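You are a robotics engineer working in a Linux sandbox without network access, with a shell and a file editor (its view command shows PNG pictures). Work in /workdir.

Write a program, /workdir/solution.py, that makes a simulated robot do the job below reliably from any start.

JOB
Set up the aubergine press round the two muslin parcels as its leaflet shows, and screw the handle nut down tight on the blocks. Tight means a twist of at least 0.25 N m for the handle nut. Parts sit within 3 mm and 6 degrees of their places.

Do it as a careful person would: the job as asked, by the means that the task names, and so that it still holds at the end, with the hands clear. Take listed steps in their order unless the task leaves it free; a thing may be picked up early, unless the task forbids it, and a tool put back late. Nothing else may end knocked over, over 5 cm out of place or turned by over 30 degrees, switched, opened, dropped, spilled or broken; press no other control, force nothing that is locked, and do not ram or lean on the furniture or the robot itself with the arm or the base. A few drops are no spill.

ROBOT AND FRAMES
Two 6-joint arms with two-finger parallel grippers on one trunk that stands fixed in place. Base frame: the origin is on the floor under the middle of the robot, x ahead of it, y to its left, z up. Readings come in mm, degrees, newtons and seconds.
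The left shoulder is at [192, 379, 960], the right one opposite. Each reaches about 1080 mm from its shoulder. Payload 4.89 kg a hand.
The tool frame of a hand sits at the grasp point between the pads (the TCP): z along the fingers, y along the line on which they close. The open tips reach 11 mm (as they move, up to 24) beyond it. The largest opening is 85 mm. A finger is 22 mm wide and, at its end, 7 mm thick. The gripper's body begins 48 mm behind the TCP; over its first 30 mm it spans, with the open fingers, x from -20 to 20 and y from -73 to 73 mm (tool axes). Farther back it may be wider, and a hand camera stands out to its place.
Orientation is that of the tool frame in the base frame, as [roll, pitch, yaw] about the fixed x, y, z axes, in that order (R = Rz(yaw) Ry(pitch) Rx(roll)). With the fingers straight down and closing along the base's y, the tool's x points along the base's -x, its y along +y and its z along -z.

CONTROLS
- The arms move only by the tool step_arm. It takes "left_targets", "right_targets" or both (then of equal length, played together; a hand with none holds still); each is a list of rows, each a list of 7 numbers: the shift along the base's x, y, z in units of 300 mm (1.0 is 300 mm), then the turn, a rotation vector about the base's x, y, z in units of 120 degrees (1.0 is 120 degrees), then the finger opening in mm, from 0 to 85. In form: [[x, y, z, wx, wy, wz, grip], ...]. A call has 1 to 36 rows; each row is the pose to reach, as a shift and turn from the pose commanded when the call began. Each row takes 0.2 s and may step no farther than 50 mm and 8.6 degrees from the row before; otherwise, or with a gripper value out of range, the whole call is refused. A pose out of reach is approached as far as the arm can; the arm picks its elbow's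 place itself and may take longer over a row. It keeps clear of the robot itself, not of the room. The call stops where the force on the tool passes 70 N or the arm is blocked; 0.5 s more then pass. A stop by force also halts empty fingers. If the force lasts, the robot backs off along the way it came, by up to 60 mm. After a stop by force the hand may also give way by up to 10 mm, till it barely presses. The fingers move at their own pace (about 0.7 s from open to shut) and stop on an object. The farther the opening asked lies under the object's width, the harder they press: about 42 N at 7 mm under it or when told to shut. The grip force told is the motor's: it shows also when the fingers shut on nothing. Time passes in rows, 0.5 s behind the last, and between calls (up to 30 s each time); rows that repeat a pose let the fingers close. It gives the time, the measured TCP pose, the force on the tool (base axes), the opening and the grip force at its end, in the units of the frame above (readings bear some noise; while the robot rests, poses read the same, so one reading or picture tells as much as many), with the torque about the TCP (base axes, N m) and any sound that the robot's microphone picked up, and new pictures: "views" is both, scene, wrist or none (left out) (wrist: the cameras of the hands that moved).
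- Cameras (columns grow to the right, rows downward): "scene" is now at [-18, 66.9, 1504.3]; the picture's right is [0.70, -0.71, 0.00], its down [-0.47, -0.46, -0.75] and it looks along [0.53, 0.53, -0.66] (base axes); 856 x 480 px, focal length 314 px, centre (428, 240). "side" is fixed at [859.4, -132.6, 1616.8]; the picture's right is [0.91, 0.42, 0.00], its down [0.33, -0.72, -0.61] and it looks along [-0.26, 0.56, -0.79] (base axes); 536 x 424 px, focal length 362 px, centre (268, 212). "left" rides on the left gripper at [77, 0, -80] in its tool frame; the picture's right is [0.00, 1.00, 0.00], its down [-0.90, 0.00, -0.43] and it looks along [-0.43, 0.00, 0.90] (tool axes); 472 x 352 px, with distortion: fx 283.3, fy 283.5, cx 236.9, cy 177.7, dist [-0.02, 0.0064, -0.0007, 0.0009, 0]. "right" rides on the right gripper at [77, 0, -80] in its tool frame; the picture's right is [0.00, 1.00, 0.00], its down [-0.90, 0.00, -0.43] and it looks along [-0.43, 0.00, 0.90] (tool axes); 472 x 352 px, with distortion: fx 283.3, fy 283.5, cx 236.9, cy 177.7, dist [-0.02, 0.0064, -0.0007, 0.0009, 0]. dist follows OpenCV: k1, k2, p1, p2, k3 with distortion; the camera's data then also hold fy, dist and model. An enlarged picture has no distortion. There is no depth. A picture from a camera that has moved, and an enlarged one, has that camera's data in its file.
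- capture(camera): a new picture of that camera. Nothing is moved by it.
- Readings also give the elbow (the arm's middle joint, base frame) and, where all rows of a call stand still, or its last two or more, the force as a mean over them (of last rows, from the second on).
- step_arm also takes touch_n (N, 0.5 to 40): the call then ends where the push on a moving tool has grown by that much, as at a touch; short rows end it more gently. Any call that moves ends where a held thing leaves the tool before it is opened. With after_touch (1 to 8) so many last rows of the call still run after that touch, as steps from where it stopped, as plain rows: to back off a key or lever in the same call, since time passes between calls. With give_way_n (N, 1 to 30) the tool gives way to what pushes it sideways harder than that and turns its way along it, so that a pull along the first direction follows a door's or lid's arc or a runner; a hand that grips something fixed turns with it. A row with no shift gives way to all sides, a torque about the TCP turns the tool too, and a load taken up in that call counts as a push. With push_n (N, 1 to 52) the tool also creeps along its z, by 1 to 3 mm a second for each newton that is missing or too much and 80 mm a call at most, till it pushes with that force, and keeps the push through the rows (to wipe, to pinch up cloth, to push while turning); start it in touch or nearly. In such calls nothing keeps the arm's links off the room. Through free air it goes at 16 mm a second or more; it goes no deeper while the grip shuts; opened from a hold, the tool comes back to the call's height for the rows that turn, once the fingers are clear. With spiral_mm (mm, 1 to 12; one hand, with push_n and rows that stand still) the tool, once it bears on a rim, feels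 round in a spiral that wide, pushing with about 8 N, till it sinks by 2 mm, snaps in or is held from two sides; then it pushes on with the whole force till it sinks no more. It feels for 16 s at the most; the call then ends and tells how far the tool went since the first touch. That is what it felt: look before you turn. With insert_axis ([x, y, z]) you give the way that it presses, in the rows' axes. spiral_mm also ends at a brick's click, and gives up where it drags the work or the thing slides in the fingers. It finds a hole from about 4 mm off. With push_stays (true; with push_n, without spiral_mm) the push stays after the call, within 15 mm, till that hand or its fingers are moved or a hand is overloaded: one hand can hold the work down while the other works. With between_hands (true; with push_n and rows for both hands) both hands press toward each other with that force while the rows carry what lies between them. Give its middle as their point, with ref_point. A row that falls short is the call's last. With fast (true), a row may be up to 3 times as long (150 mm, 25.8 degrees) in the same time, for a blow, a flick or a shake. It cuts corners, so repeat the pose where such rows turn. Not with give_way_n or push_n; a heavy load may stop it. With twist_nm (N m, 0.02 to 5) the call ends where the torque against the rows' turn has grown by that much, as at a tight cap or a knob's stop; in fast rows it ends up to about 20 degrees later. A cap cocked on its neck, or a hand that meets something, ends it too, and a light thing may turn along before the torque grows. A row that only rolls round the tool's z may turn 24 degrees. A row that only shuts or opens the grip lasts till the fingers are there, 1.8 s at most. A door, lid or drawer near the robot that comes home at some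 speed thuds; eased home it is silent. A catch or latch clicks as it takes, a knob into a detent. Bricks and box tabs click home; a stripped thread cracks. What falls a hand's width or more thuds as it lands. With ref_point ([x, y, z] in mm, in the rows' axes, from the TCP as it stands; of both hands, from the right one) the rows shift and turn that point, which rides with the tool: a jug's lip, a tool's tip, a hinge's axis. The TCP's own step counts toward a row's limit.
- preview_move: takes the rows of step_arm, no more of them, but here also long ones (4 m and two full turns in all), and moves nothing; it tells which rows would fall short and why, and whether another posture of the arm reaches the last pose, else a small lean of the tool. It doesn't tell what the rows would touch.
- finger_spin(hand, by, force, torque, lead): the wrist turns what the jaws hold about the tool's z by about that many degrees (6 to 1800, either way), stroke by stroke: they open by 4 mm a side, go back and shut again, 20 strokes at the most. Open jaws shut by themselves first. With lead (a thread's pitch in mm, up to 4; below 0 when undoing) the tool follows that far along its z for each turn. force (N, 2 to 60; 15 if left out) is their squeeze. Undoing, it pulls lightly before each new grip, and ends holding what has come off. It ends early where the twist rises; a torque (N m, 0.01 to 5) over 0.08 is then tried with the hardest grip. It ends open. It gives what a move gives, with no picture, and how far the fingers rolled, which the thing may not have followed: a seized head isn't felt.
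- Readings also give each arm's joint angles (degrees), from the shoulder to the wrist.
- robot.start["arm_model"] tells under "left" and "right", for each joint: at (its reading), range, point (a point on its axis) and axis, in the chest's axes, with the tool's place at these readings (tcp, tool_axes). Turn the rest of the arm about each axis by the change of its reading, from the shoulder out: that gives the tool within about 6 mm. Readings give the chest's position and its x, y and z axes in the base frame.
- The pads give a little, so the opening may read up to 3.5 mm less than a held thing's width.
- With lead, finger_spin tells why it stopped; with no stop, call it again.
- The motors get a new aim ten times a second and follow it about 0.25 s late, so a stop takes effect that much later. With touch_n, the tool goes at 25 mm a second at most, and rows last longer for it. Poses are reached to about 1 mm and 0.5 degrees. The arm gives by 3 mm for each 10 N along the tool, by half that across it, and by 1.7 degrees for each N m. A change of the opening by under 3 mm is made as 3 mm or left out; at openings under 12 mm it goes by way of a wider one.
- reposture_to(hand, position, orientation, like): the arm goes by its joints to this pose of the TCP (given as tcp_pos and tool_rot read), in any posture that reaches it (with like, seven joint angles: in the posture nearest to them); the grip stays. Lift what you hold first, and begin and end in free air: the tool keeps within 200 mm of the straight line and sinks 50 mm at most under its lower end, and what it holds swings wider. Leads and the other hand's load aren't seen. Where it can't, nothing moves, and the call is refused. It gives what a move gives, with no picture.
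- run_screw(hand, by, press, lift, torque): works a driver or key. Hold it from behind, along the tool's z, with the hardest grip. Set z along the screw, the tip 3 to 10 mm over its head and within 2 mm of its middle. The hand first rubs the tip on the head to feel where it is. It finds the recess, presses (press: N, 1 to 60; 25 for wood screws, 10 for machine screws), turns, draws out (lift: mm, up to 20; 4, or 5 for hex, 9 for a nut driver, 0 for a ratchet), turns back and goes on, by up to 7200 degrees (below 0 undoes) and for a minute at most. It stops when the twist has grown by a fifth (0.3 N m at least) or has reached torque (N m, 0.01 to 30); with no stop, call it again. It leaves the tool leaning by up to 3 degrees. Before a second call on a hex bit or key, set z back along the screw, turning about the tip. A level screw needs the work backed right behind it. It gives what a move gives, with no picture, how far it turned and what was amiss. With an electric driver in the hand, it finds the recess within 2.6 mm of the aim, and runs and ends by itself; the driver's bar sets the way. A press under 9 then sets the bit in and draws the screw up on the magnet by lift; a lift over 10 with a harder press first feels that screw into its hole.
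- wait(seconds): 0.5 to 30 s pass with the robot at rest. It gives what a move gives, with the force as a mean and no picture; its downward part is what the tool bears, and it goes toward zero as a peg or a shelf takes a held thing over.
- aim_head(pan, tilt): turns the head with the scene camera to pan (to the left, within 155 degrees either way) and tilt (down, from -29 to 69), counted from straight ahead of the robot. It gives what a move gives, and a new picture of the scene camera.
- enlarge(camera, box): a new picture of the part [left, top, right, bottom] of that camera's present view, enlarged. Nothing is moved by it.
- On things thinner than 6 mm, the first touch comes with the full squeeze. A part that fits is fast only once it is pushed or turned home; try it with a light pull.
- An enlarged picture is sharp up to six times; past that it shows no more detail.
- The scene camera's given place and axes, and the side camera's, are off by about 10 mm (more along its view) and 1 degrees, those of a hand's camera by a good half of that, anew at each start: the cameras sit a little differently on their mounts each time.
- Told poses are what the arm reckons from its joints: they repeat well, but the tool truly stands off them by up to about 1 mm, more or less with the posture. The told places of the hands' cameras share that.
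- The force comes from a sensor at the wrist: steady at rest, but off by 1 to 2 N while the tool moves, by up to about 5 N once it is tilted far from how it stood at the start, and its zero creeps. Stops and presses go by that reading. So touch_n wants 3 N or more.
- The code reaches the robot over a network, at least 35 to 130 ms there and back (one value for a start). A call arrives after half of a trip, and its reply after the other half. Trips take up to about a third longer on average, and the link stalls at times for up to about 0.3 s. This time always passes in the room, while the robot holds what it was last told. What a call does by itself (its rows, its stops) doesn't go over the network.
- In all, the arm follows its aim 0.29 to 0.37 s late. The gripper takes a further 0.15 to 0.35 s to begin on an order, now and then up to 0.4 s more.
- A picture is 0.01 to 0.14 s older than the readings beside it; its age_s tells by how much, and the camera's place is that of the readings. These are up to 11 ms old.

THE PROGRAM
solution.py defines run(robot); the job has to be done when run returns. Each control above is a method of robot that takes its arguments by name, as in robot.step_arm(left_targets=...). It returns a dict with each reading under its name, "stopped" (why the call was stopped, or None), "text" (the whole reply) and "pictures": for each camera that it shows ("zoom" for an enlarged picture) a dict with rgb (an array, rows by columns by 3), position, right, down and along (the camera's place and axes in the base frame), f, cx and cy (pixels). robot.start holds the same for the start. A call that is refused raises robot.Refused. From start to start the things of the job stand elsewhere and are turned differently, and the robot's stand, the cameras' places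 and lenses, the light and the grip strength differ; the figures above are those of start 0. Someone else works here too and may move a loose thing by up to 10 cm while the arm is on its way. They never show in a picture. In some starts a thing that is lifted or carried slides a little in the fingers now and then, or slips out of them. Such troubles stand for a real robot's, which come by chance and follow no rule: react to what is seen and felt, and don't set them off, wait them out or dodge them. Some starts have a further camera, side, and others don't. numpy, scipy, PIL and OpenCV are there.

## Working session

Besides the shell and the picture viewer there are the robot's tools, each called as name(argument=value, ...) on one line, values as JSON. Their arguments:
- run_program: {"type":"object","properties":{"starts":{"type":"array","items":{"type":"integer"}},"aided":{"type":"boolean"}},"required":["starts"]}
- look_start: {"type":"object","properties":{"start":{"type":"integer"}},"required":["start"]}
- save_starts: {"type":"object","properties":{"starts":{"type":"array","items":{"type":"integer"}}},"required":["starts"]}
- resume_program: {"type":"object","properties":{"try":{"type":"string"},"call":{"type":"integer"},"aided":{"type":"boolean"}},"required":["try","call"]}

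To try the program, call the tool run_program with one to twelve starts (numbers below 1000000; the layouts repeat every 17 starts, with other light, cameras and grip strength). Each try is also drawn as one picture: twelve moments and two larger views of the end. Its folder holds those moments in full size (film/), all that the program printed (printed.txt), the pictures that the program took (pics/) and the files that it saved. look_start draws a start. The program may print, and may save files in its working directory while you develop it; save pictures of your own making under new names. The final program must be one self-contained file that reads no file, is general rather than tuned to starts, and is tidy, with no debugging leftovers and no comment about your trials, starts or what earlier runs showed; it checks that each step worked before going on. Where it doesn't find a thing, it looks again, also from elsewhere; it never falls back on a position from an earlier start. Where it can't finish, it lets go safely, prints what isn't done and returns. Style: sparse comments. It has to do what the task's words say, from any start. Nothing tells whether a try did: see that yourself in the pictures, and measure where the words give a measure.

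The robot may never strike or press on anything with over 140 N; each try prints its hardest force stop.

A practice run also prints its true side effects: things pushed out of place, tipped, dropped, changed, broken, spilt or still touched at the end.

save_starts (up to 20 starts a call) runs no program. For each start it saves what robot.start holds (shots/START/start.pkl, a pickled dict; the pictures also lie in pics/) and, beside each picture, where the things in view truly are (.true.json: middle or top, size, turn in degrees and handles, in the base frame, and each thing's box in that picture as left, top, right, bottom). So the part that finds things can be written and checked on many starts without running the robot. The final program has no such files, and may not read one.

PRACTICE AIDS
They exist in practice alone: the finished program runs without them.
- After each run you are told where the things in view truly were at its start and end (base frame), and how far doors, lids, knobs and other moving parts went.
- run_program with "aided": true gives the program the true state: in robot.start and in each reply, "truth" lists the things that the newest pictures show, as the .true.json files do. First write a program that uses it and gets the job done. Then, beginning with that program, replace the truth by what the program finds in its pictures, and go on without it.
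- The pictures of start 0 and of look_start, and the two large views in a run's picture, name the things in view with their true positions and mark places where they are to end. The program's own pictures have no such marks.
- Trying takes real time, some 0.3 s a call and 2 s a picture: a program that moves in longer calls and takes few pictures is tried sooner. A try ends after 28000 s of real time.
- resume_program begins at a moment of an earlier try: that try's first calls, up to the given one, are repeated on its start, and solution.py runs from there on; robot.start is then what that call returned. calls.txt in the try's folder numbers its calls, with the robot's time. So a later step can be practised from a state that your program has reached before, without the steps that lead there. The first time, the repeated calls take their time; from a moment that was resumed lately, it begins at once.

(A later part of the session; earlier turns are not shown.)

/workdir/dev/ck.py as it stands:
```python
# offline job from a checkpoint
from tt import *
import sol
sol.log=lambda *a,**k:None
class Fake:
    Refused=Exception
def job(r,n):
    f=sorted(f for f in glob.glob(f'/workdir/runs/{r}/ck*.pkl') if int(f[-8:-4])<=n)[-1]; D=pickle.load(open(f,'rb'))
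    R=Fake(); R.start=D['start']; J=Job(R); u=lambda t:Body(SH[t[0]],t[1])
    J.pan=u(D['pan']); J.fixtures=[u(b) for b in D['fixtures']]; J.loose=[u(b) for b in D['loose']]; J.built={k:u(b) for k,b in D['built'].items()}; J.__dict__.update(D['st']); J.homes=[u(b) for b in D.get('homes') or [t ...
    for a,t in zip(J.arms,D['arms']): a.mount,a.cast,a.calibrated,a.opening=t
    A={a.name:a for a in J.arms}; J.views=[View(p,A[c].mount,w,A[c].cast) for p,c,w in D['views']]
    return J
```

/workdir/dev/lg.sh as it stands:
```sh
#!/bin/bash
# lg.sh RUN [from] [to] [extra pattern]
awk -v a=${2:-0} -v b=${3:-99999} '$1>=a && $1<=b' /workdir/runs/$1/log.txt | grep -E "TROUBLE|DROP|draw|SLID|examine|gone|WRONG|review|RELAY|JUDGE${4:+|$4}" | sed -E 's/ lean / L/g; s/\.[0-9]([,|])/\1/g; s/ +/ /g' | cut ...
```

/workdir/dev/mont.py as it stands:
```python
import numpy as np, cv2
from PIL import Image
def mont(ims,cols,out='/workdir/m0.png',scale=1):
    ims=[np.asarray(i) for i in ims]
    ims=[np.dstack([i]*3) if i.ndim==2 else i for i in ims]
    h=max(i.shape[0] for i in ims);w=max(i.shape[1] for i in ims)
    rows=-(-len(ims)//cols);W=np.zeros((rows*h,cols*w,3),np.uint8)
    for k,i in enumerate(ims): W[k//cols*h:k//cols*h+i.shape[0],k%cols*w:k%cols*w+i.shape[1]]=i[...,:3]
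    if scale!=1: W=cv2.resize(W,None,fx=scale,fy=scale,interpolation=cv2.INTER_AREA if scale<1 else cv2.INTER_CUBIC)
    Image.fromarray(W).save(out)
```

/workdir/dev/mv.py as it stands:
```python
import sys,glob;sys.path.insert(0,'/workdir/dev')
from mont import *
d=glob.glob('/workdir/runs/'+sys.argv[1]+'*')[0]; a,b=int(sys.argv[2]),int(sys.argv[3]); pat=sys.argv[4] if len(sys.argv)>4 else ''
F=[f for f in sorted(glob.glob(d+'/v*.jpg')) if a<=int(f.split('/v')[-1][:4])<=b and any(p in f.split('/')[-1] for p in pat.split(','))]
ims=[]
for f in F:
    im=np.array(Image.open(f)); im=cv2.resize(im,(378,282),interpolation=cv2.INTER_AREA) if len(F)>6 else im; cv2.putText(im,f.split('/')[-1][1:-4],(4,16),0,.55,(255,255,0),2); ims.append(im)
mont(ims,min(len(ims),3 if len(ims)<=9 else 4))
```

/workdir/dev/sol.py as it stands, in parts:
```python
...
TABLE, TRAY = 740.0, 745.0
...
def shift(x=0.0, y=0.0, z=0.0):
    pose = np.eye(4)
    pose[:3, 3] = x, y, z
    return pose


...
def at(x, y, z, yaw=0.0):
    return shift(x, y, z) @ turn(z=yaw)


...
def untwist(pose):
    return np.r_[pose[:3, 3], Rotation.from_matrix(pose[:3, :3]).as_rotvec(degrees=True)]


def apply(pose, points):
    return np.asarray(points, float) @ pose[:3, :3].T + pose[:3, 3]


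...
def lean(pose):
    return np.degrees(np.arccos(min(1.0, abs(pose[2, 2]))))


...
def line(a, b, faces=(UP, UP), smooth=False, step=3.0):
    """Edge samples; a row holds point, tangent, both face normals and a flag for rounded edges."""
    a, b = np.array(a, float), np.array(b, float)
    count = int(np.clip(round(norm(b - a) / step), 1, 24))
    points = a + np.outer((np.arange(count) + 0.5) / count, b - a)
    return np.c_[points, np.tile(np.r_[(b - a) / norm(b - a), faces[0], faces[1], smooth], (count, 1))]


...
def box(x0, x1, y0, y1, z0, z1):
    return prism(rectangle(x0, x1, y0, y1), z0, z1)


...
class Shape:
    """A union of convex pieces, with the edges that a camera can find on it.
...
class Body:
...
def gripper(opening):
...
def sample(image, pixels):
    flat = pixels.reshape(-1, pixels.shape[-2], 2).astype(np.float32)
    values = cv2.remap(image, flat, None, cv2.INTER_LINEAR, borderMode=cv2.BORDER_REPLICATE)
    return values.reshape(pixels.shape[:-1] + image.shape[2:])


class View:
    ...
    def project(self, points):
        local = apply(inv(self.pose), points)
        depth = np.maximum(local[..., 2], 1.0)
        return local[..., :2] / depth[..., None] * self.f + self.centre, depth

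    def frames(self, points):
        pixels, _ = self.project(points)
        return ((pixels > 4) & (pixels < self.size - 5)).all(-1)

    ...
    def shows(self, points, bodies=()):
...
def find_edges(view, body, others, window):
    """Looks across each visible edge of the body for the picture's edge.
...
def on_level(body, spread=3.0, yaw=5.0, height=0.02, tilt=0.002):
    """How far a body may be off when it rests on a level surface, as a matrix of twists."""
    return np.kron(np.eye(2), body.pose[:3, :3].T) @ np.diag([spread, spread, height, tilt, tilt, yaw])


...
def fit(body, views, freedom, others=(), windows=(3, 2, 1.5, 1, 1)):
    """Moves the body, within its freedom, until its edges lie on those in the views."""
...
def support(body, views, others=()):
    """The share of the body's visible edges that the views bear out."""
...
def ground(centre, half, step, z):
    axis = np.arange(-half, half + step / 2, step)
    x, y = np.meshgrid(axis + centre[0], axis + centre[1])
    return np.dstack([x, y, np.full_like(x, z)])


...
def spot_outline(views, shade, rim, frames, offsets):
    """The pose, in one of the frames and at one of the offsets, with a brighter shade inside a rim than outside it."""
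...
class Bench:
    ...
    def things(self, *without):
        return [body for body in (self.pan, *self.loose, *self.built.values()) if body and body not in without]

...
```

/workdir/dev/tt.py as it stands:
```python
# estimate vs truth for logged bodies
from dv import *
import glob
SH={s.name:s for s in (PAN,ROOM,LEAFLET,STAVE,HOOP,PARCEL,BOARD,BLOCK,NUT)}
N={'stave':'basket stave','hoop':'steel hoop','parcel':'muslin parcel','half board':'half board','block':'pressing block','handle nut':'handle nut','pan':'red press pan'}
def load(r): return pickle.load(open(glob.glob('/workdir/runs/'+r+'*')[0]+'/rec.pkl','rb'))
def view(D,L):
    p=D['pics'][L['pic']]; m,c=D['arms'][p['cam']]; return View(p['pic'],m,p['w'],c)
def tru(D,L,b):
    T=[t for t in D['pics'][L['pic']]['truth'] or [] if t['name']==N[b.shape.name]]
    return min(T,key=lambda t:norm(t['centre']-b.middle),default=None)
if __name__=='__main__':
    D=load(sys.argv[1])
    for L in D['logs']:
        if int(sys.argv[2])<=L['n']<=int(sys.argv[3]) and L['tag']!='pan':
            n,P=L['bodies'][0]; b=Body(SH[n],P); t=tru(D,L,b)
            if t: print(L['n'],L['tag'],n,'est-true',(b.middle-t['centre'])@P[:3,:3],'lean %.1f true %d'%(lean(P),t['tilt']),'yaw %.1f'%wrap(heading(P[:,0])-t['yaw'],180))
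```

resume_program(try="034_start35", call=105)

```text
start 35: the program ran to its end; ended at 1257 s after 383 calls; force stops 0; side effects: none; picture: runs/035_start35/film.png
truly, at the start (base frame, mm): red press pan middle [761.0, -116.0, 813.0], turned -88.0 degrees; basket stave middle [796.0, 260.0, 795.0], turned -51.0 degrees; basket stave middle [832.0, 177.0, 795.0], turned -91.0 degrees; basket stave middle [729.0, 259.0, 795.0], turned 60.0 degrees; basket stave middle [735.0, 33.0, 795.0], turned -36.0 degrees; basket stave middle [871.0, 174.0, 795.0], turned -175.0 degrees; basket stave middle [984.0, 184.0, 790.0], turned -88.0 degrees; basket stave middle [862.0, 227.0, 795.0], turned -106.0 degrees; basket stave middle [871.0, 27.0, 795.0], turned -12.0 degrees; steel hoop middle [718.0, 149.0, 754.0], turned -91.0 degrees; muslin parcel middle [879.0, -318.0, 771.0], turned -89.0 degrees; half board middle [810.0, -319.0, 758.0], turned -89.0 degrees; pressing block middle [708.0, -287.0, 757.0], turned -89.0 degrees; muslin parcel middle [881.0, -433.0, 771.0], turned -89.0 degrees; half board middle [812.0, -435.0, 758.0], turned -89.0 degrees; pressing block middle [709.0, -339.0, 757.0], turned -89.0 degrees
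truly, at the end (base frame, mm): red press pan middle [761.0, -116.0, 813.0], turned -88.0 degrees; basket stave middle [802.0, 255.0, 795.0], turned -53.0 degrees; basket stave middle [836.0, 172.0, 795.0], turned -92.0 degrees; basket stave middle [740.0, 249.0, 751.0], turned 74.0 degrees; basket stave middle [735.0, 30.0, 795.0], turned -37.0 degrees; basket stave middle [868.0, 109.0, 751.0], turned 174.0 degrees; basket stave middle [1048.0, 165.0, 748.0], turned -111.0 degrees; basket stave middle [929.0, 204.0, 763.0], turned -103.0 degrees; basket stave middle [942.0, -13.0, 746.0], turned 88.0 degrees; steel hoop middle [721.0, 146.0, 754.0], turned -92.0 degrees; muslin parcel middle [796.0, -110.0, 792.0], turned -88.0 degrees; half board middle [810.0, -319.0, 758.0], turned -89.0 degrees; pressing block middle [708.0, -287.0, 757.0], turned -89.0 degrees; muslin parcel middle [744.0, -113.0, 792.0], turned 93.0 degrees; half board middle [812.0, -435.0, 758.0], turned -89.0 degrees; pressing block middle [709.0, -339.0, 757.0], turned -89.0 degrees
NOT DONE the right arm didn't arrive (None) ['8 x stave not set', '1 x hoop not set', '2 x half board not set', '2 x block not set', '1 x handle nut not set', "the nut isn't tight"] 2 t=1256 ["the stave isn't where it was", "the stave isn't where it was", "the stave isn't where it was", "the stave isn't where it was", "the stave isn't where it was", "the stave isn't where it was", "the stave isn't where it was", "the right arm didn't arrive (None)", "the right arm didn't arrive (None)", 'row 1 steps farther than a row can; nothing ', "the right arm didn't arrive (None)", "the right arm didn't arrive (None)", "the right arm didn't arrive (None)", "the right arm didn't arrive (None)", "the right arm didn't arrive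 (None)", "the right arm didn't arrive (None)", "the right arm didn't arrive (None)", 'row 1 steps farther than a row can; nothing ', "the right arm didn't arrive (None)", "the right arm didn't arrive (None)", "the right arm didn't arrive (None)", 'row 1 steps farther than a row can; nothing ', "the right arm didn't arrive (None)", 'row 1 steps farther than a row can; nothing ', "the right arm didn't arrive (None)", "the right arm didn't arrive (None)", "the right arm didn't arrive (None)", "the right arm didn't arrive (None)", 'row 1 steps farther than a row can; nothing ', "the right arm didn't arrive (None)"]
```

```bash
cd /workdir/dev; ./lg.sh 035_start35 0 9999 "plan|rescue|look|down|grip|bite|pass|STOP" | head -110; cat ../runs/035_start35/printed.txt | tail -5 | cut -c1-300
```

```text
 119 271s review 2 13
 126 307s examine stave(942,-12,746|86.4 L90.0) 0.98 stave(942,-11,744|86.6 L90.0) 0.99 0.87
 126 307s plan 2 stave(942,-11,745|86.6 L90.0) left 50.00 32 48 9.47 RELAY [ 641.63 -176.52]
 129 343s look stave(943,-12,745|-93.5 L90.0) [ 1.09 -0.71 0. ] 0.88
 130 346s down [-6.69 0.36 -7.1 -0.28 0. -0.09] [ 1.4 -2. 0.8] stopped in row 10 (left 
 131 347s bite 0 66
 132 347s look stave(943,-12,745|-93.5 L90.0) [ 0.29 -0.2 0. ] 0.87
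 133 349s TROUBLE the stave isn't where it was
 154 406s examine stave(942,-11,746|86.4 L90.0) 0.94 stave(942,-11,744|86.6 L89.9) 0.97 0.86
 154 406s plan 2 stave(942,-11,745|86.6 L90.0) left 50.00 32 48 10.22 RELAY [ 641.63 -176.52]
 157 443s look stave(943,-12,745|-93.5 L90.0) [ 1.06 -1.07 0. ] 0.84
 158 447s down [-1.59 0.39 -3.22 -0.34 -0.5 0.07] [ 1.1 -1.6 2.6] stopped in row 12 (left 
 159 448s bite 21 66
 160 448s look stave(944,-12,745|-93.2 L90.0) [1.13 0.17 0. ] 0.79
 161 450s TROUBLE the stave isn't where it was
 182 507s examine stave(942,-11,746|86.5 L90.0) 0.97 stave(942,-11,744|86.6 L89.9) 0.99 0.88
 182 507s plan 2 stave(942,-11,745|86.6 L90.0) left 60.00 32 48 11.72 RELAY [ 621.63 -136.52]
 185 547s look stave(943,-12,745|-93.5 L90.0) [ 1.26 -1.17 0. ] 0.85
 186 550s down [-1.62 0.42 -2.67 -0.3 -0.4 0.34] [0.3 0.8 5.8] None
 186 550s bite 40 75
 187 550s look stave(944,-12,745|-93.5 L90.0) [0.72 0.08 0. ] 0.86
 188 556s grip 35.90 40.80 [-1. -0.3 8.6]
 190 560s TROUBLE the stave isn't where it was
 203 590s gone stave(873,173,795|4.1 L0.0)
 203 590s gone stave(986,182,790|91.5 L0.0)
 210 607s examine stave(868,109,751|174.0 L90.0) 0.92 stave(869,108,749|174.1 L89.7) 0.94 0.83
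 218 638s examine stave(942,-12,746|87.9 L90.0) 0.98 stave(942,-12,744|87.9 L89.9) 0.99 0.87
 225 658s examine stave(769,220,751|71.7 L90.0) 0.88 stave(771,219,749|71.5 L89.9) 0.90 0.76
 225 658s plan 2 stave(869,108,750|174.1 L90.0) right 30.00 32 48 8.94 direct
 228 679s look stave(868,109,750|-5.7 L90.0) [-1.61 0.63 0. ] 0.90
 229 682s STOP stopped in row 9 (right hand): the arm was blocked (forearm on something outside); the commanded pose is now the measured one
 229 682s down [10.73 1.13 -8.45 -0.38 0. -0.01] [ 1.5 2. -3.2] stopped in row 9 (right 
 230 683s bite 0 72
 231 683s look stave(868,109,750|-5.7 L90.0) [-0.07 0.21 0. ] 0.96
 232 685s TROUBLE the stave isn't where it was
 244 706s gone stave(730,258,795|60.5 L0.0)
 244 706s gone stave(864,225,795|73.5 L0.0)
 244 706s gone hoop(719,148,754|-0.0 L0.0)
 250 721s examine stave(869,108,751|173.9 L90.0) 0.91 stave(869,108,749|174.2 L89.7) 0.93 0.82
 256 739s examine hoop(722,146,754|-0.0 L0.0) 0.92 hoop(723,145,753|-0.0 L0.2) 0.92 0.70
 262 756s examine stave(933,206,751|74.1 L90.0) 0.55 stave(931,203,760|-102.9 L78.6) 0.96 0.78
 269 782s examine stave(1013,178,746|68.4 L90.0) 0.52 stave(1011,178,745|69.1 L89.2) 0.57 0.35
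 269 782s plan 2 stave(869,108,750|174.1 L90.0) right 60.00 32 48 12.31 direct
 272 804s look stave(868,110,750|-5.8 L90.0) [-1.22 1.97 0. ] 0.86
 273 806s down [ -5.79 -0.53 -11.12 -0.18 0. -0.13] [ 0.7 1.4 -0.1] stopped in row 8 (right 
 274 807s bite 0 75
 275 807s look stave(868,111,750|-5.7 L90.0) [0.14 0.52 0. ] 0.88
 276 809s TROUBLE the stave isn't where it was
 294 845s examine stave(869,108,751|174.0 L90.0) 0.91 stave(869,108,749|174.2 L89.6) 0.91 0.80
 294 845s plan 2 stave(869,108,750|174.1 L90.0) right 60.00 32 48 12.80 direct
 297 866s look stave(868,109,750|-5.8 L90.0) [-1.2 0.94 0. ] 0.91
 298 869s down [ -6.25 -0.25 -10.52 -0.13 0.2 -0.23] [ 2.1 1.1 -1.1] stopped in row 9 (right 
 299 870s bite 0 75
 300 870s look stave(868,110,750|-5.8 L90.0) [-0.04 0.49 0. ] 0.88
 301 872s TROUBLE the stave isn't where it was
 319 908s examine stave(869,108,751|174.0 L90.0) 0.88 stave(869,108,749|174.1 L89.7) 0.91 0.80
 321 936s draw stave(770,219,750|71.5 L90.0) [-63.64 63.64] left 5.00 [ 0.08 -0.45 1.06] [-0.3 -0.4 0.7] stopped in row 16 (left 
 322 942s drawn [-63.62 63.75 -1.64] [ 0. -1. 0.2] None
 335 967s examine stave(741,249,751|73.6 L90.0) 0.88 stave(741,249,749|73.7 L89.9) 0.89 0.76
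 335 967s plan 2 stave(741,249,750|73.7 L90.0) right 30.00 32 48 8.44 direct
 339 987s look stave(740,249,750|-106.1 L90.0) [-0.79 0.26 -0. ] 0.90
 340 990s down [ 4.82 -0.18 -2.85 0.09 0.31 0.58] [-0.2 0.2 2.2] stopped in row 11 (right
 341 992s bite 13 72
 342 992s look stave(740,249,750|-106.2 L90.0) [ 0.32 -0.05 -0. ] 0.89
 343 993s TROUBLE the stave isn't where it was
 362 1034s examine stave(741,248,751|73.7 L90.0) 0.88 stave(741,249,749|73.7 L89.8) 0.87 0.75
 362 1034s plan 2 stave(741,249,750|73.7 L90.0) right 40.00 32 48 9.25 direct
 365 1055s TROUBLE the right arm didn't arrive (None)
 369 1060s plan 2 stave(741,249,750|-106.3 L90.0) right 30.00 32 48 9.72 direct
 370 1064s TROUBLE the right arm didn't arrive (None)
 374 1069s plan 2 stave(741,249,750|-106.3 L90.0) right 50.00 32 48 9.99 direct
 376 1072s TROUBLE row 1 steps farther than a row can; nothing moved
 380 1077s plan 2 stave(741,249,750|-106.3 L90.0) right 40.00 32 48 10.25 direct
 381 1081s TROUBLE the right arm didn't arrive (None)
 385 1086s plan 2 stave(741,249,750|-106.3 L90.0) right 50.00 32 48 10.32 direct
 386 1089s TROUBLE the right arm didn't arrive (None)
 390 1094s plan 2 stave(741,249,750|-106.3 L90.0) right 30.00 32 48 10.47 direct
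 391 1097s TROUBLE the right arm didn't arrive (None)
 395 1102s plan 2 stave(741,249,750|-106.3 L90.0) right 30.00 32 48 10.72 direct
 396 1106s TROUBLE the right arm didn't arrive (None)
 400 1111s plan 2 stave(741,249,750|-106.3 L90.0) right 40.00 32 48 10.75 direct
 401 1114s TROUBLE the right arm didn't arrive (None)
 405 1119s plan 2 stave(741,249,750|-106.3 L90.0) right 30.00 32 48 10.93 direct
 406 1122s TROUBLE the right arm didn't arrive (None)
 410 1127s plan 2 stave(741,249,750|-106.3 L90.0) right 40.00 32 48 10.95 direct
 411 1131s TROUBLE the right arm didn't arrive (None)
 415 1136s plan 2 stave(741,249,750|-106.3 L90.0) right 50.00 32 48 10.99 direct
 417 1139s TROUBLE row 1 steps farther than a row can; nothing moved
 421 1144s plan 2 stave(741,249,750|-106.3 L90.0) right 40.00 32 48 11.25 direct
 422 1148s TROUBLE the right arm didn't arrive (None)
 426 1153s plan 2 stave(741,249,750|-106.3 L90.0) right 50.00 32 48 11.32 direct
 427 1156s TROUBLE the right arm didn't arrive (None)
 431 1161s plan 2 stave(741,249,750|-106.3 L90.0) right 30.00 32 48 11.47 direct
 432 1164s TROUBLE the right arm didn't arrive (None)
 436 1170s plan 2 stave(741,249,750|-106.3 L90.0) right 50.00 32 48 11.67 direct
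 438 1173s TROUBLE row 1 steps farther than a row can; nothing moved
 442 1178s plan 2 stave(741,249,750|-106.3 L90.0) right 30.00 32 48 11.72 direct
 443 1182s TROUBLE the right arm didn't arrive (None)
 447 1187s plan 2 stave(741,249,750|-106.3 L90.0) right 50.00 32 48 11.73 direct
 449 1190s TROUBLE row 1 steps farther than a row can; nothing moved
 453 1196s plan 2 stave(741,249,750|-106.3 L90.0) right 40.00 32 48 11.75 direct
 454 1199s TROUBLE the right arm didn't arrive (None)
 458 1204s plan 2 stave(741,249,750|-106.3 L90.0) right 30.00 32 48 11.93 direct
 459 1207s TROUBLE the right arm didn't arrive (None)
 463 1212s plan 2 stave(741,249,750|-106.3 L90.0) right 60.00 32 48 11.94 direct
 464 1216s TROUBLE the right arm didn't arrive (None)
 468 1221s plan 2 stave(741,249,750|-106.3 L90.0) right 40.00 32 48 11.95 direct
 469 1224s TROUBLE the right arm didn't arrive (None)
 473 1230s plan 2 stave(741,249,750|-106.3 L90.0) right 50.00 32 48 11.99 direct
 475 1233s TROUBLE row 1 steps farther than a row can; nothing moved
NOT DONE the right arm didn't arrive (None) ['8 x stave not set', '1 x hoop not set', '2 x half board not set', '2 x block not set', '1 x handle nut not set', "the nut isn't tight"] 2 t=1256 ["the stave isn't where it was", "the stave isn't where it was", "the stave isn't where it was", "the stave i
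```

```bash
cd /workdir/dev; python3 mv.py 035_start35 129 345 look; ls ../runs/035_start35/film | head -20
```

```text
00_0s.png
01_46s.png
02_75s.png
03_130s.png
04_185s.png
05_234s.png
06_374s.png
07_492s.png
08_715s.png
09_986s.png
10_1102s.png
11_1257s.png
```

View /workdir/m0.png

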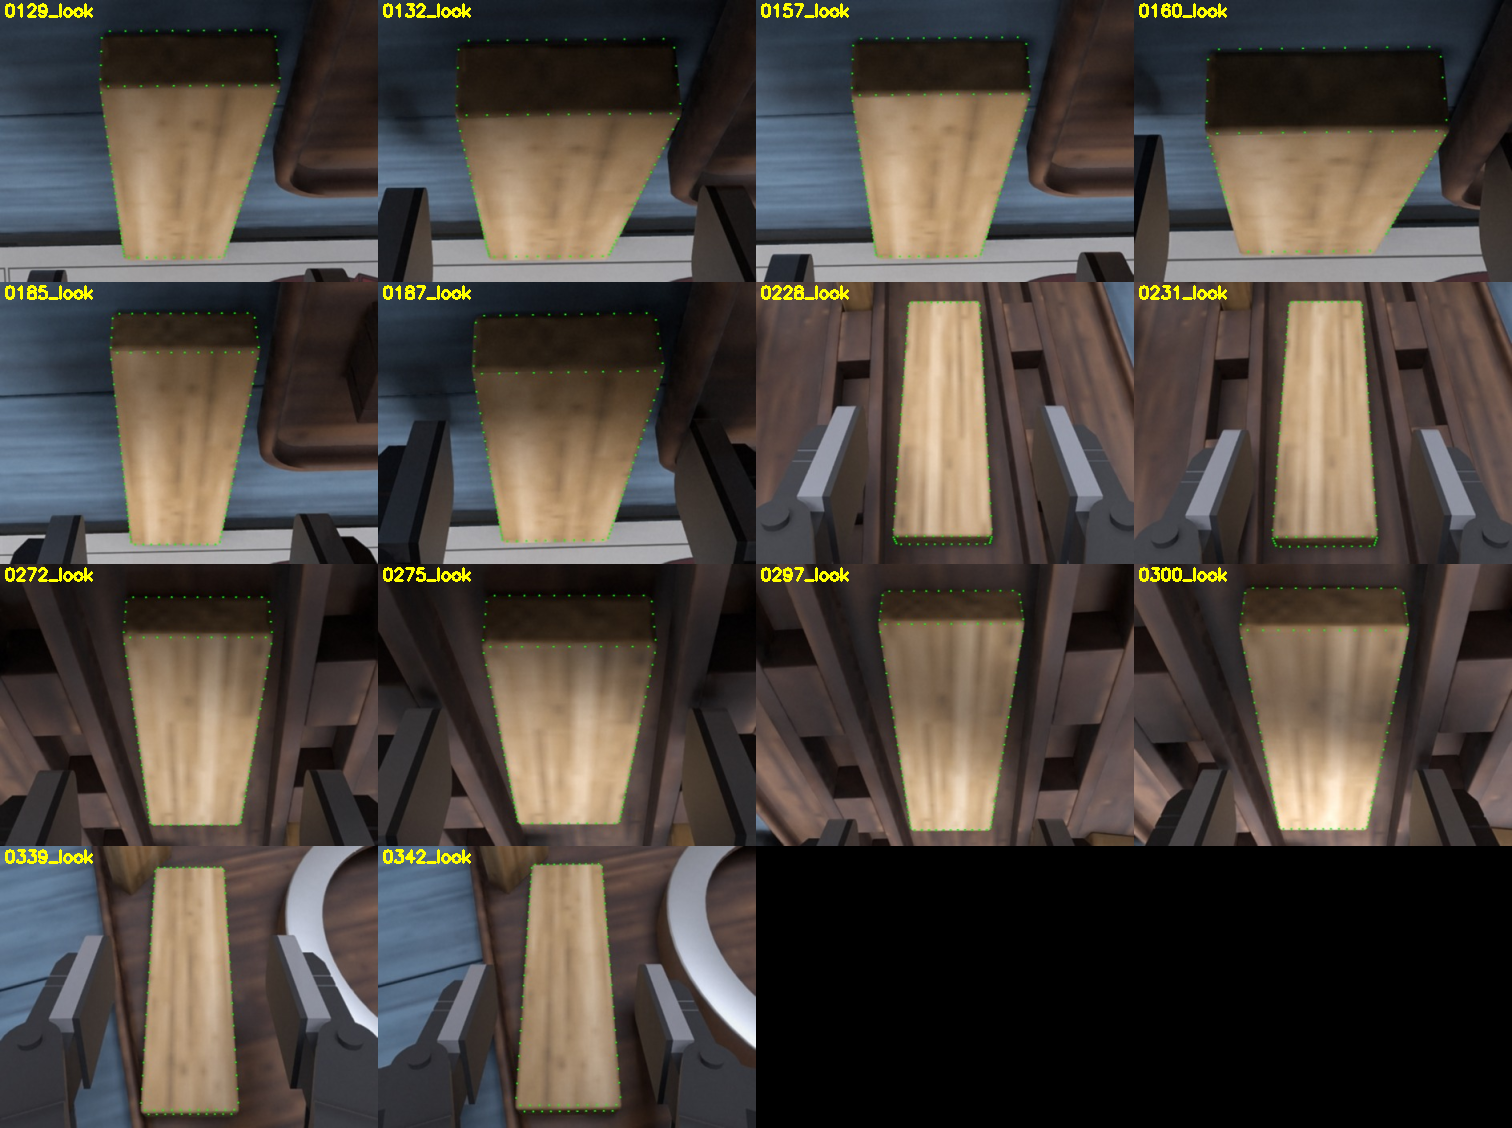

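View /workdir/runs/035_start35/film.png

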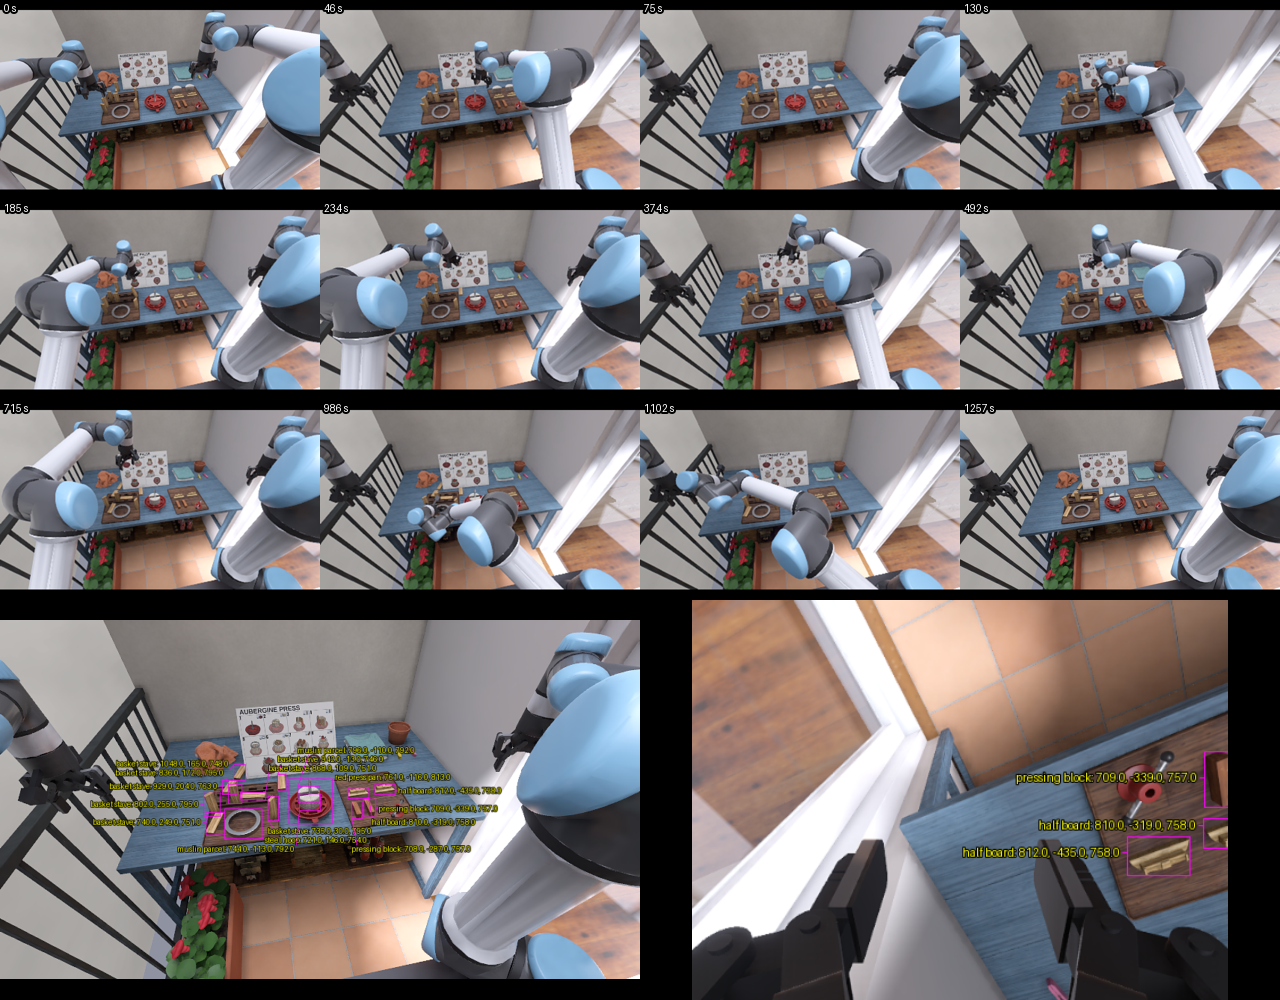

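```bash
cd /workdir/dev; cat > y1.py <<'E'
from ck import *
def rect(v,P,half,z,step=.5):
    g=apply(P,ground((0,0),half,step,0).reshape(-1,3)).reshape(-1,int(2*half/step)+1,3); g[...,2]=z
    return (sample(v.rgb,v.project(g)[0])*v.frames(g)[...,None])[::-1]
def views(r):
    cks=sorted(int(f[-8:-4]) for f in glob.glob(f'/workdir/runs/{r}/ck*.pkl')); return job(r,cks[2])
if __name__=='__main__':
    ims=[]
    for s in (34,40,43):
        J=views('034_start%d'%s)
        for i,x in ((2,-265),(5,265)):
            ims.append((255*(rect(J.views[i],J.frame@shift(x,25),220,TRAY,.9)/255)**.7).astype(np.uint8))
    mont([ims[i] for i in (0,2,4,1,3,5)],3)
E
python3 y1.py
```

```text
Traceback (most recent call last):
  File "/workdir/dev/y1.py", line 12, in <module>
    ims.append((255*(rect(J.views[i],J.frame@shift(x,25),220,TRAY,.9)/255)**.7).astype(np.uint8))
                     ~~~~^^^^^^^^^^^^^^^^^^^^^^^^^^^^^^^^^^^^^^^^^^^^
  File "/workdir/dev/y1.py", line 3, in rect
    g=apply(P,ground((0,0),half,step,0).reshape(-1,3)).reshape(-1,int(2*half/step)+1,3); g[...,2]=z
ValueError: cannot reshape array of size 720300 into shape (489,3)
```

View /workdir/m0.png

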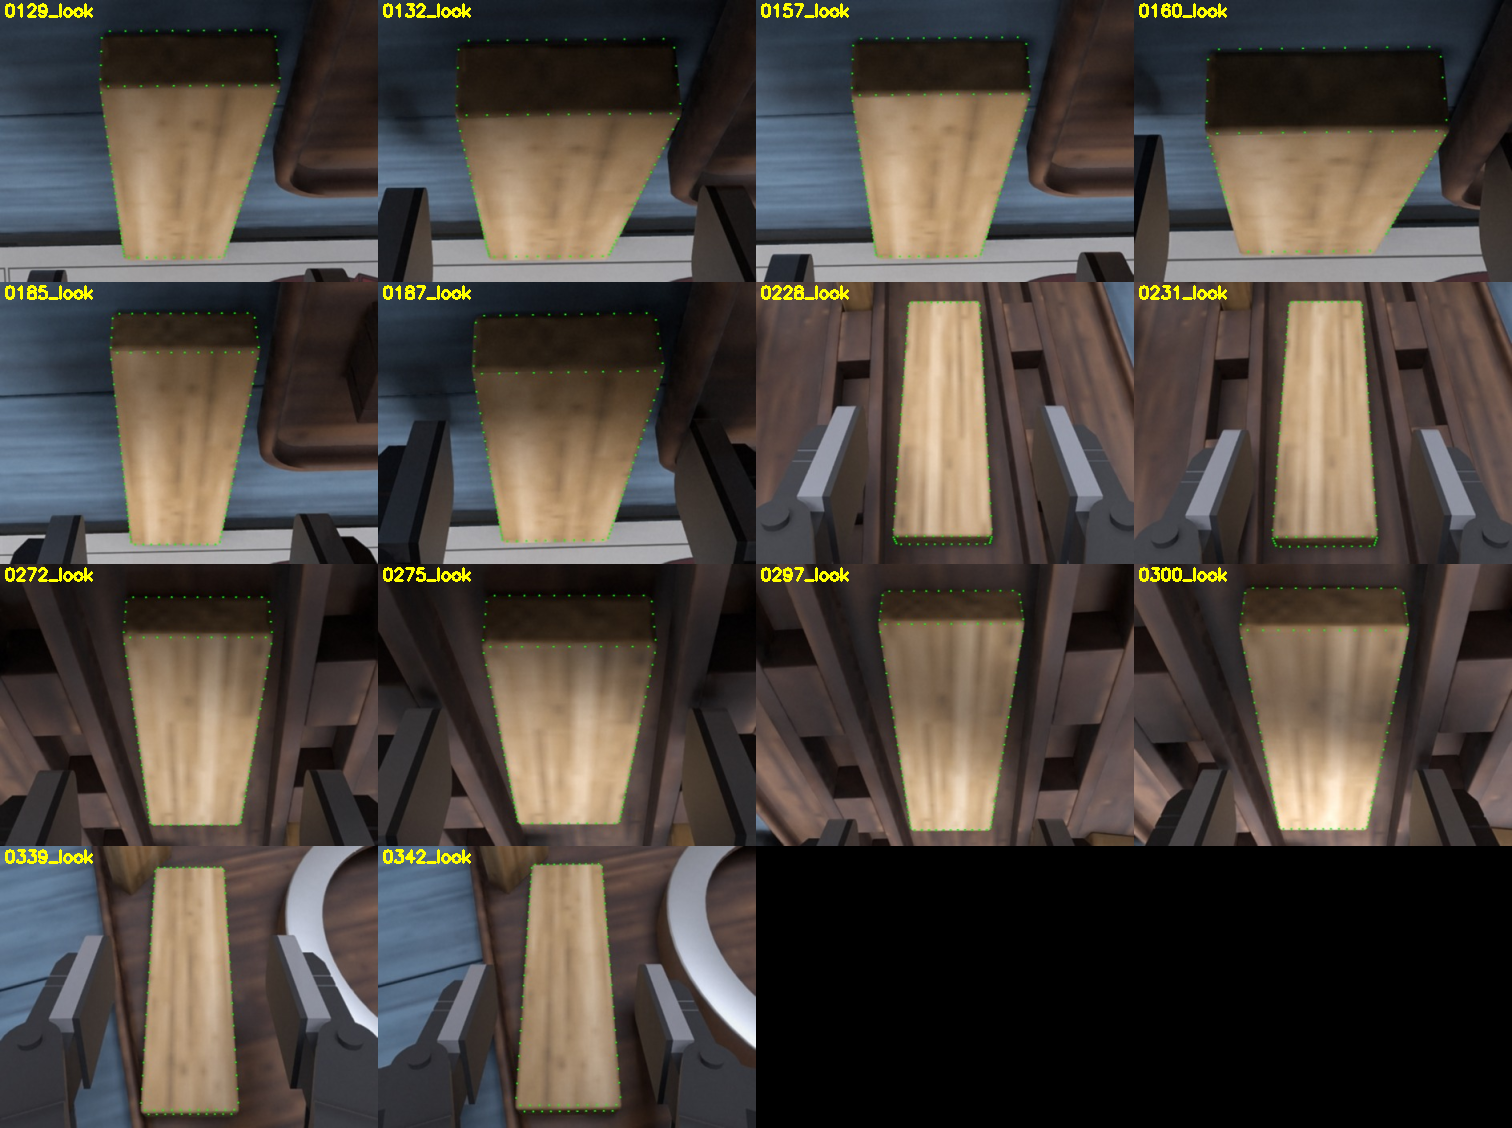

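```bash
cd /workdir/dev; sed -i 's/g=apply(P,ground((0,0),half,step,0).reshape(-1,3)).reshape(-1,int(2\*half\/step)+1,3)/g=apply(P,ground((0,0),half,step,0))/' y1.py; python3 y1.py && echo done
```

```text
done
```

View /workdir/m0.png

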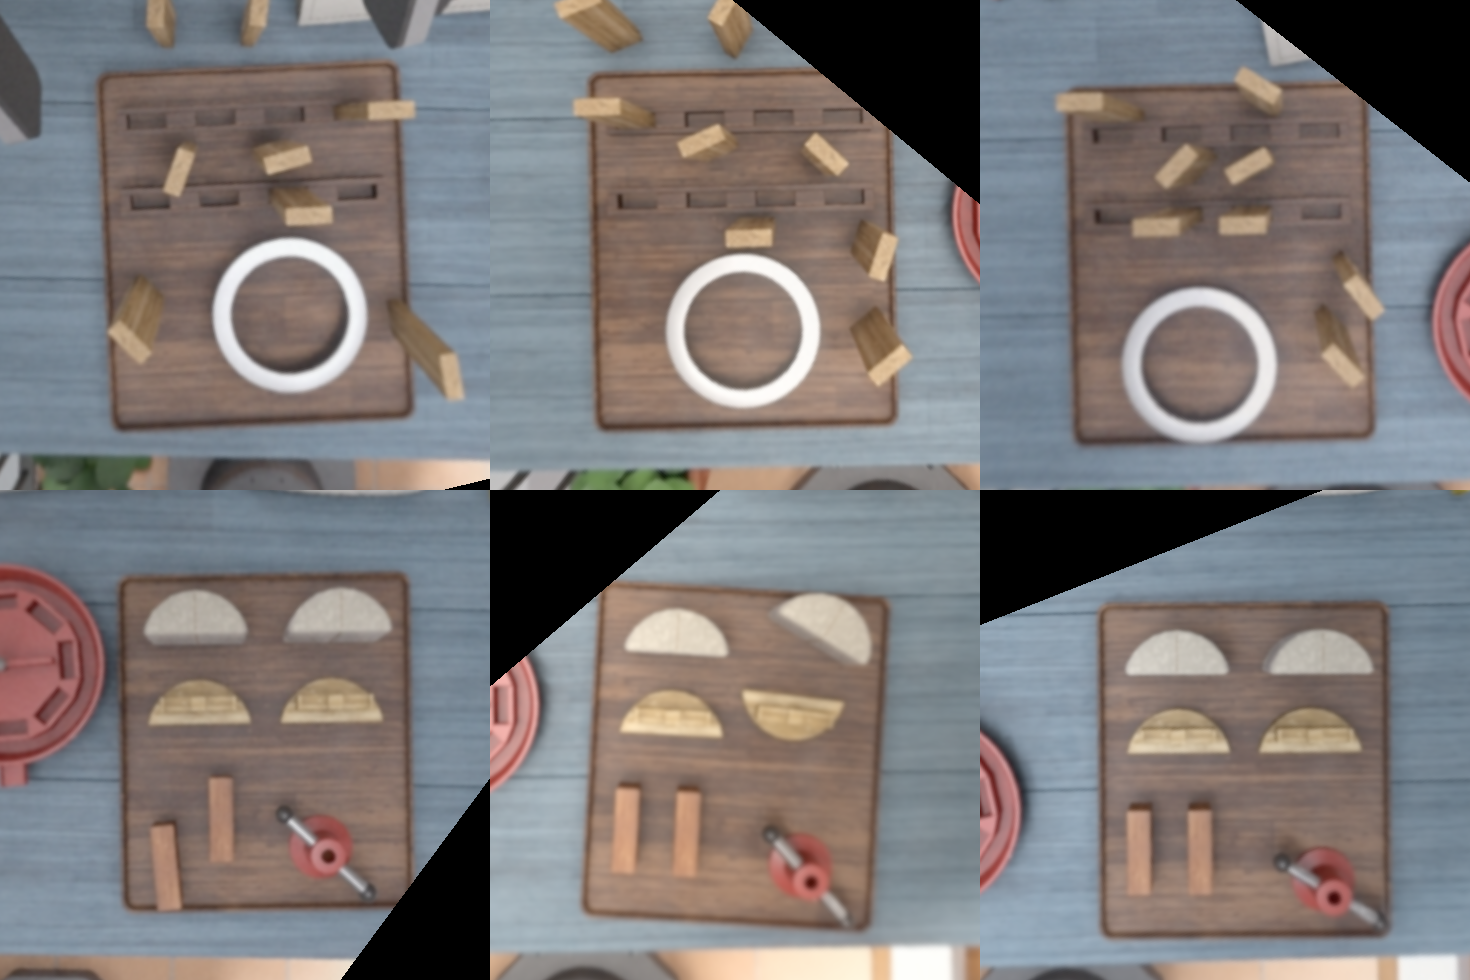

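```bash
cd /workdir/dev; cat > y2.py <<'E'
from y1 import *
def tcp(c,side):
    o=c[3]; P=shift(*o[side+'_tcp_pos']); P[:3,:3]=Rotation.from_euler('xyz',o[side+'_tool_rot'],degrees=True).as_matrix(); return P,o[side+'_gripper_width'],o[side+'_force']
for r,L in (('035_start35',[(130,'left'),(158,'left'),(186,'left'),(229,'right'),(273,'right'),(298,'right'),(340,'right')]),('034_start35',[(239,'right'),(293,'right'),(317,'right'),(353,'right')])):
    D=load(r); C={c[0]:c for c in D['calls']}
    for n,s in L:
        P,w,f=tcp(C[n],s); c=apply(P,gripper(round(w)).corners); i=np.argsort(c[:,2])[:4]
        print(r,n,'lean %.0f w %.0f'%(lean(P),w),c[i[0]],c[i[3]],f,C[n][3][s+'_elbow'],np.round(C[n][3][s+'_joint angles']))
D=load('035_start35'); ims=[]
for L in D['logs']:
    if L['tag']=='examine' and L['n'] in (126,210,250):
        for k in range(3): ims.append((255*(view(D,dict(pic=L['pic']-k)).rgb/255)**.6).astype(np.uint8))
mont(ims,3)
E
python3 y2.py
```

```text
035_start35 130 lean 40 w 48 [919.52 -40.88 751.06] [923.02  20.42 751.22] [1.4, -2.0, 0.8] [428.0, 267.1, 1108.1] [ 22.  70.   0.  53. 161. 102.  14.]
035_start35 158 lean 41 w 48 [904.59 -39.93 745.12] [908.16  21.36 745.45] [1.1, -1.6, 2.6] [424.1, 266.1, 1116.9] [ 22.  68.   0.  57. 164. 102.  14.]
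035_start35 186 lean 30 w 49 [918.48 -41.23 745.13] [922.45  21.05 745.6 ] [0.3, 0.8, 5.8] [432.0, 271.0, 1102.0] [ 21.  70.   0.  46. 145.  99.  15.]
035_start35 229 lean 60 w 48 [835.08  77.84 759.77] [896.14  71.38 759.98] [1.5, 2.0, -3.2] [459.0, -343.0, 1083.0] [ 10.  73.   0.  52. 151.  34. 120.]
035_start35 273 lean 30 w 48 [895.41  71.   759.26] [834.3   76.94 759.36] [0.7, 1.4, -0.1] [441.2, -300.9, 1104.8] [ 16.  70.   0.  40. 122.  62. -65.]
035_start35 298 lean 30 w 48 [898.34 101.75 759.11] [843.9  106.99 759.11] [2.1, 1.1, -1.1] [446.0, -284.8, 1077.9] [ 18.  74.   0.  32. 119.  63. -63.]
035_start35 340 lean 60 w 48 [713.19 225.92 751.85] [730.47 284.84 752.43] [-0.2, 0.2, 2.2] [327.1, -93.1, 1012.1] [  50.   83.    0.   34.  153.  142. -132.]
034_start35 239 lean 52 w 28 [841.48  66.15 759.48] [876.18  66.82 759.48] [0.9, 1.0, -1.3] [451.1, -340.2, 1106.1] [ 10.  70.   0.  50. 131.  39. 105.]
034_start35 293 lean 52 w 16 [870.34  70.89 759.05] [840.95  70.21 759.15] [1.2, 1.4, -1.8] [452.0, -338.9, 1103.1] [ 11.  70.   0.  49. 131.  39. 105.]
034_start35 317 lean 45 w 29 [841.02  76.84 759.14] [876.71  77.59 759.14] [1.3, 1.8, -1.7] [448.1, -325.1, 1105.9] [ 13.  70.   0.  46. 127.  46. 106.]
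034_start35 353 lean 52 w 28 [834.84  66.74 759.24] [876.23  67.67 759.41] [1.3, 1.2, -1.3] [452.2, -340.1, 1105.1] [ 10.  70.   0.  50. 131.  39. 105.]
```

View /workdir/m0.png

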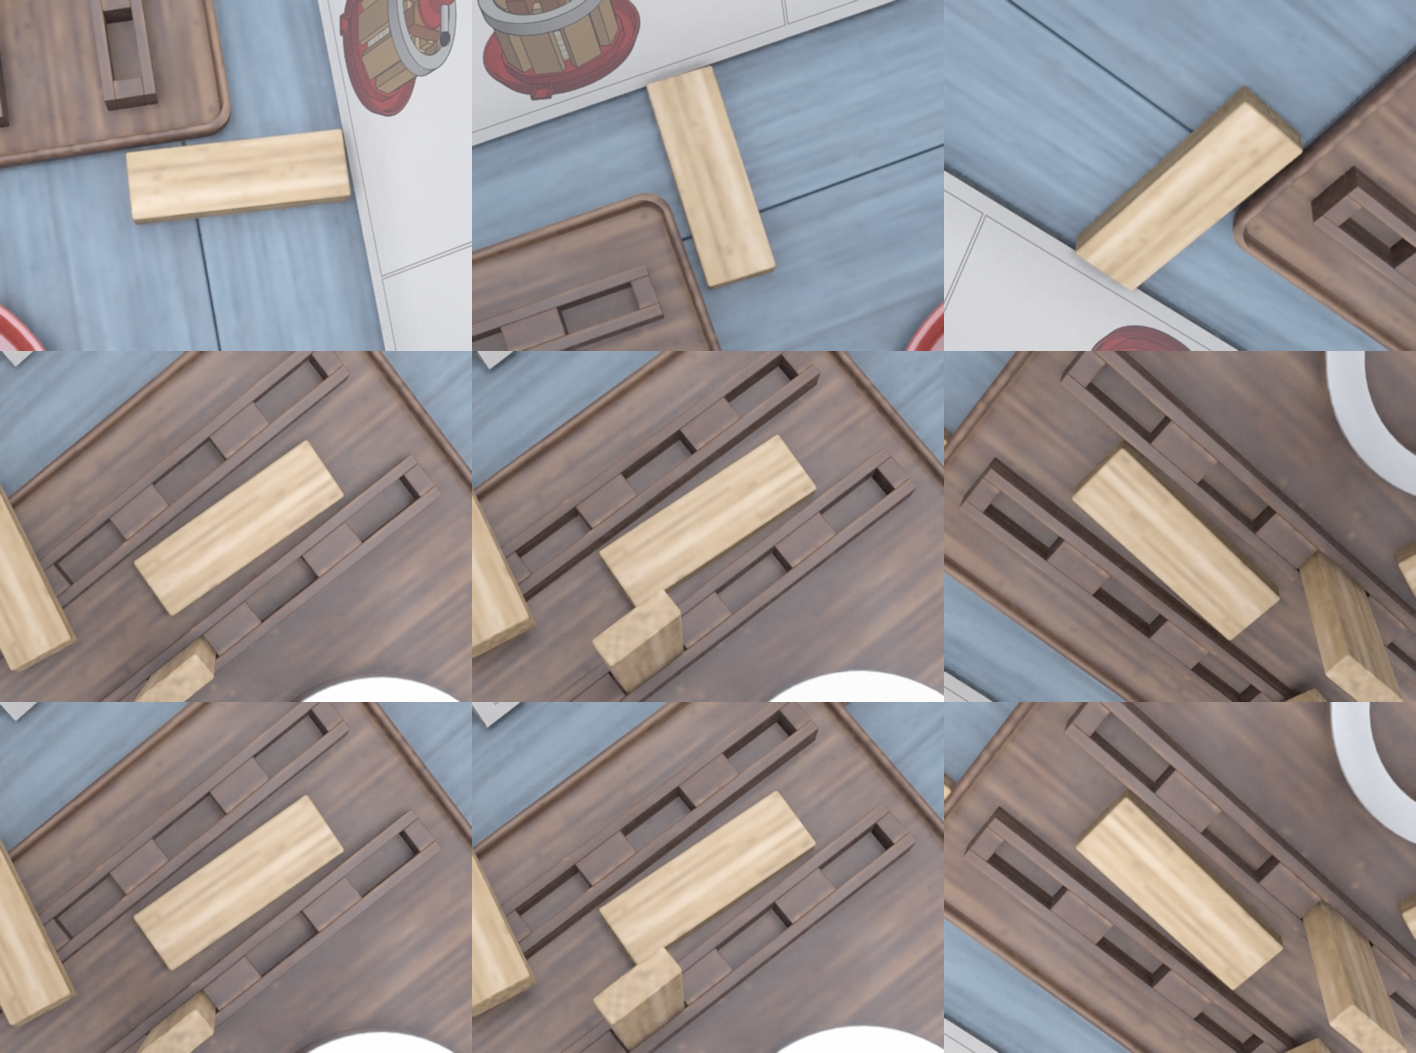

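```bash
cd /workdir/dev; cat > y3.py <<'E'
from y1 import *
def tray_shape(a,b,racks=()):
    edges=[line((x0,y0,8),(x1,y1,8),step=8) for x0,y0,x1,y1 in ((-a+15,-b,a-15,-b),(-a+15,b,a-15,b),(-a,-b+15,-a,b-15),(a,-b+15,a,b-15))]
    return Shape('tray',[box(-a,a,-b,b,0,5)],edges)
def find(J,V,x,a,b):
    def rim(m): return [(u,s*(b+m/2),8) for s in(-1,1) for u in np.linspace(-a+20,a-20,8)]+[(s*(a+m/2),u,8) for s in(-1,1) for u in np.linspace(-b+20,b-20,8)]
    P=spot_outline(V,lambda rgb:rgb[...,0]/rgb[...,2],rim,[J.frame@at(x,25,0,y) for y in range(-16,17,1)],ground((0,0),105,3,0))
    return P
if __name__=='__main__':
    acc={}
    for s in range(34,46):
        J=views('034_start%d'%s); row=[]
        for V,x,a,b in ((J.views[:3],-265,134,160),(J.views[3:],265,129,150)):
            P=find(J,V,x,a,b); T=Body(tray_shape(a,b),P); fit(T,V,on_level(T),J.things(),(4,3,2,1.5))
            E=[find_edges(v,T,J.things(),3) for v in V]; o=np.concatenate([e[0] for e in E]); j=np.vstack([e[1] for e in E])
            row+=[untwist(inv(J.frame)@T.pose)[[0,1,5]],'%.2f'%support(T,V,J.things())]
            for z in (751,759):
                for v in V:
                    g=apply(T.pose,ground((0,0),175,.5,0)); g[...,2]=z
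                    m=v.shows(g.reshape(-1,3),J.things()).reshape(g.shape[:2])[...,None]
                    im=sample(v.rgb,v.project(g)[0]); im=im/np.median(im[200:500,200:500])
                    A=acc.setdefault((x,z),[0,0]); A[0]=A[0]+im*m; A[1]=A[1]+m
        print(s,*row)
    out={k:(A[0]/np.maximum(A[1],1))[::-1] for k,A in acc.items()}; pickle.dump(out,open('trays.pkl','wb'))
    mont([np.clip(out[k]*110,0,255).astype(np.uint8) for k in ((-265,759),(265,751))],2)
E
python3 y3.py
```

```text
34 [-255.29   25.75    2.54] 0.83 [283.5   18.53   0.79] 0.90
35 [-251.79   30.1    -3.04] 0.80 [273.09   0.56  -1.04] 0.91
36 [-258.12   12.44    1.19] 0.81 [253.36  16.04  -4.03] 0.86
37 [-260.86   46.35   -0.05] 0.85 [255.11  14.17  -3.2 ] 0.83
38 [-229.25   52.25    0.51] 0.88 [316.95  56.82  -0.84] 0.87
39 [-270.59   21.84   -1.95] 0.79 [262.03  -1.42  -3.58] 0.95
40 [-258.56   22.18    1.13] 0.79 [264.86   7.69  -3.4 ] 0.90
41 [-280.12   23.03   -0.17] 0.79 [261.04   6.74  -1.76] 0.91
42 [-270.12   22.62    0.81] 0.79 [273.62  13.67   3.53] 0.92
43 [-268.29   10.26    1.27] 0.84 [281.68  -4.52   0.39] 0.94
44 [-252.36   17.89   -3.2 ] 0.76 [269.65  10.44  -4.39] 0.95
45 [-286.8     7.94   -2.35] 0.79 [249.13 -40.99  -6.19] 0.93
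```

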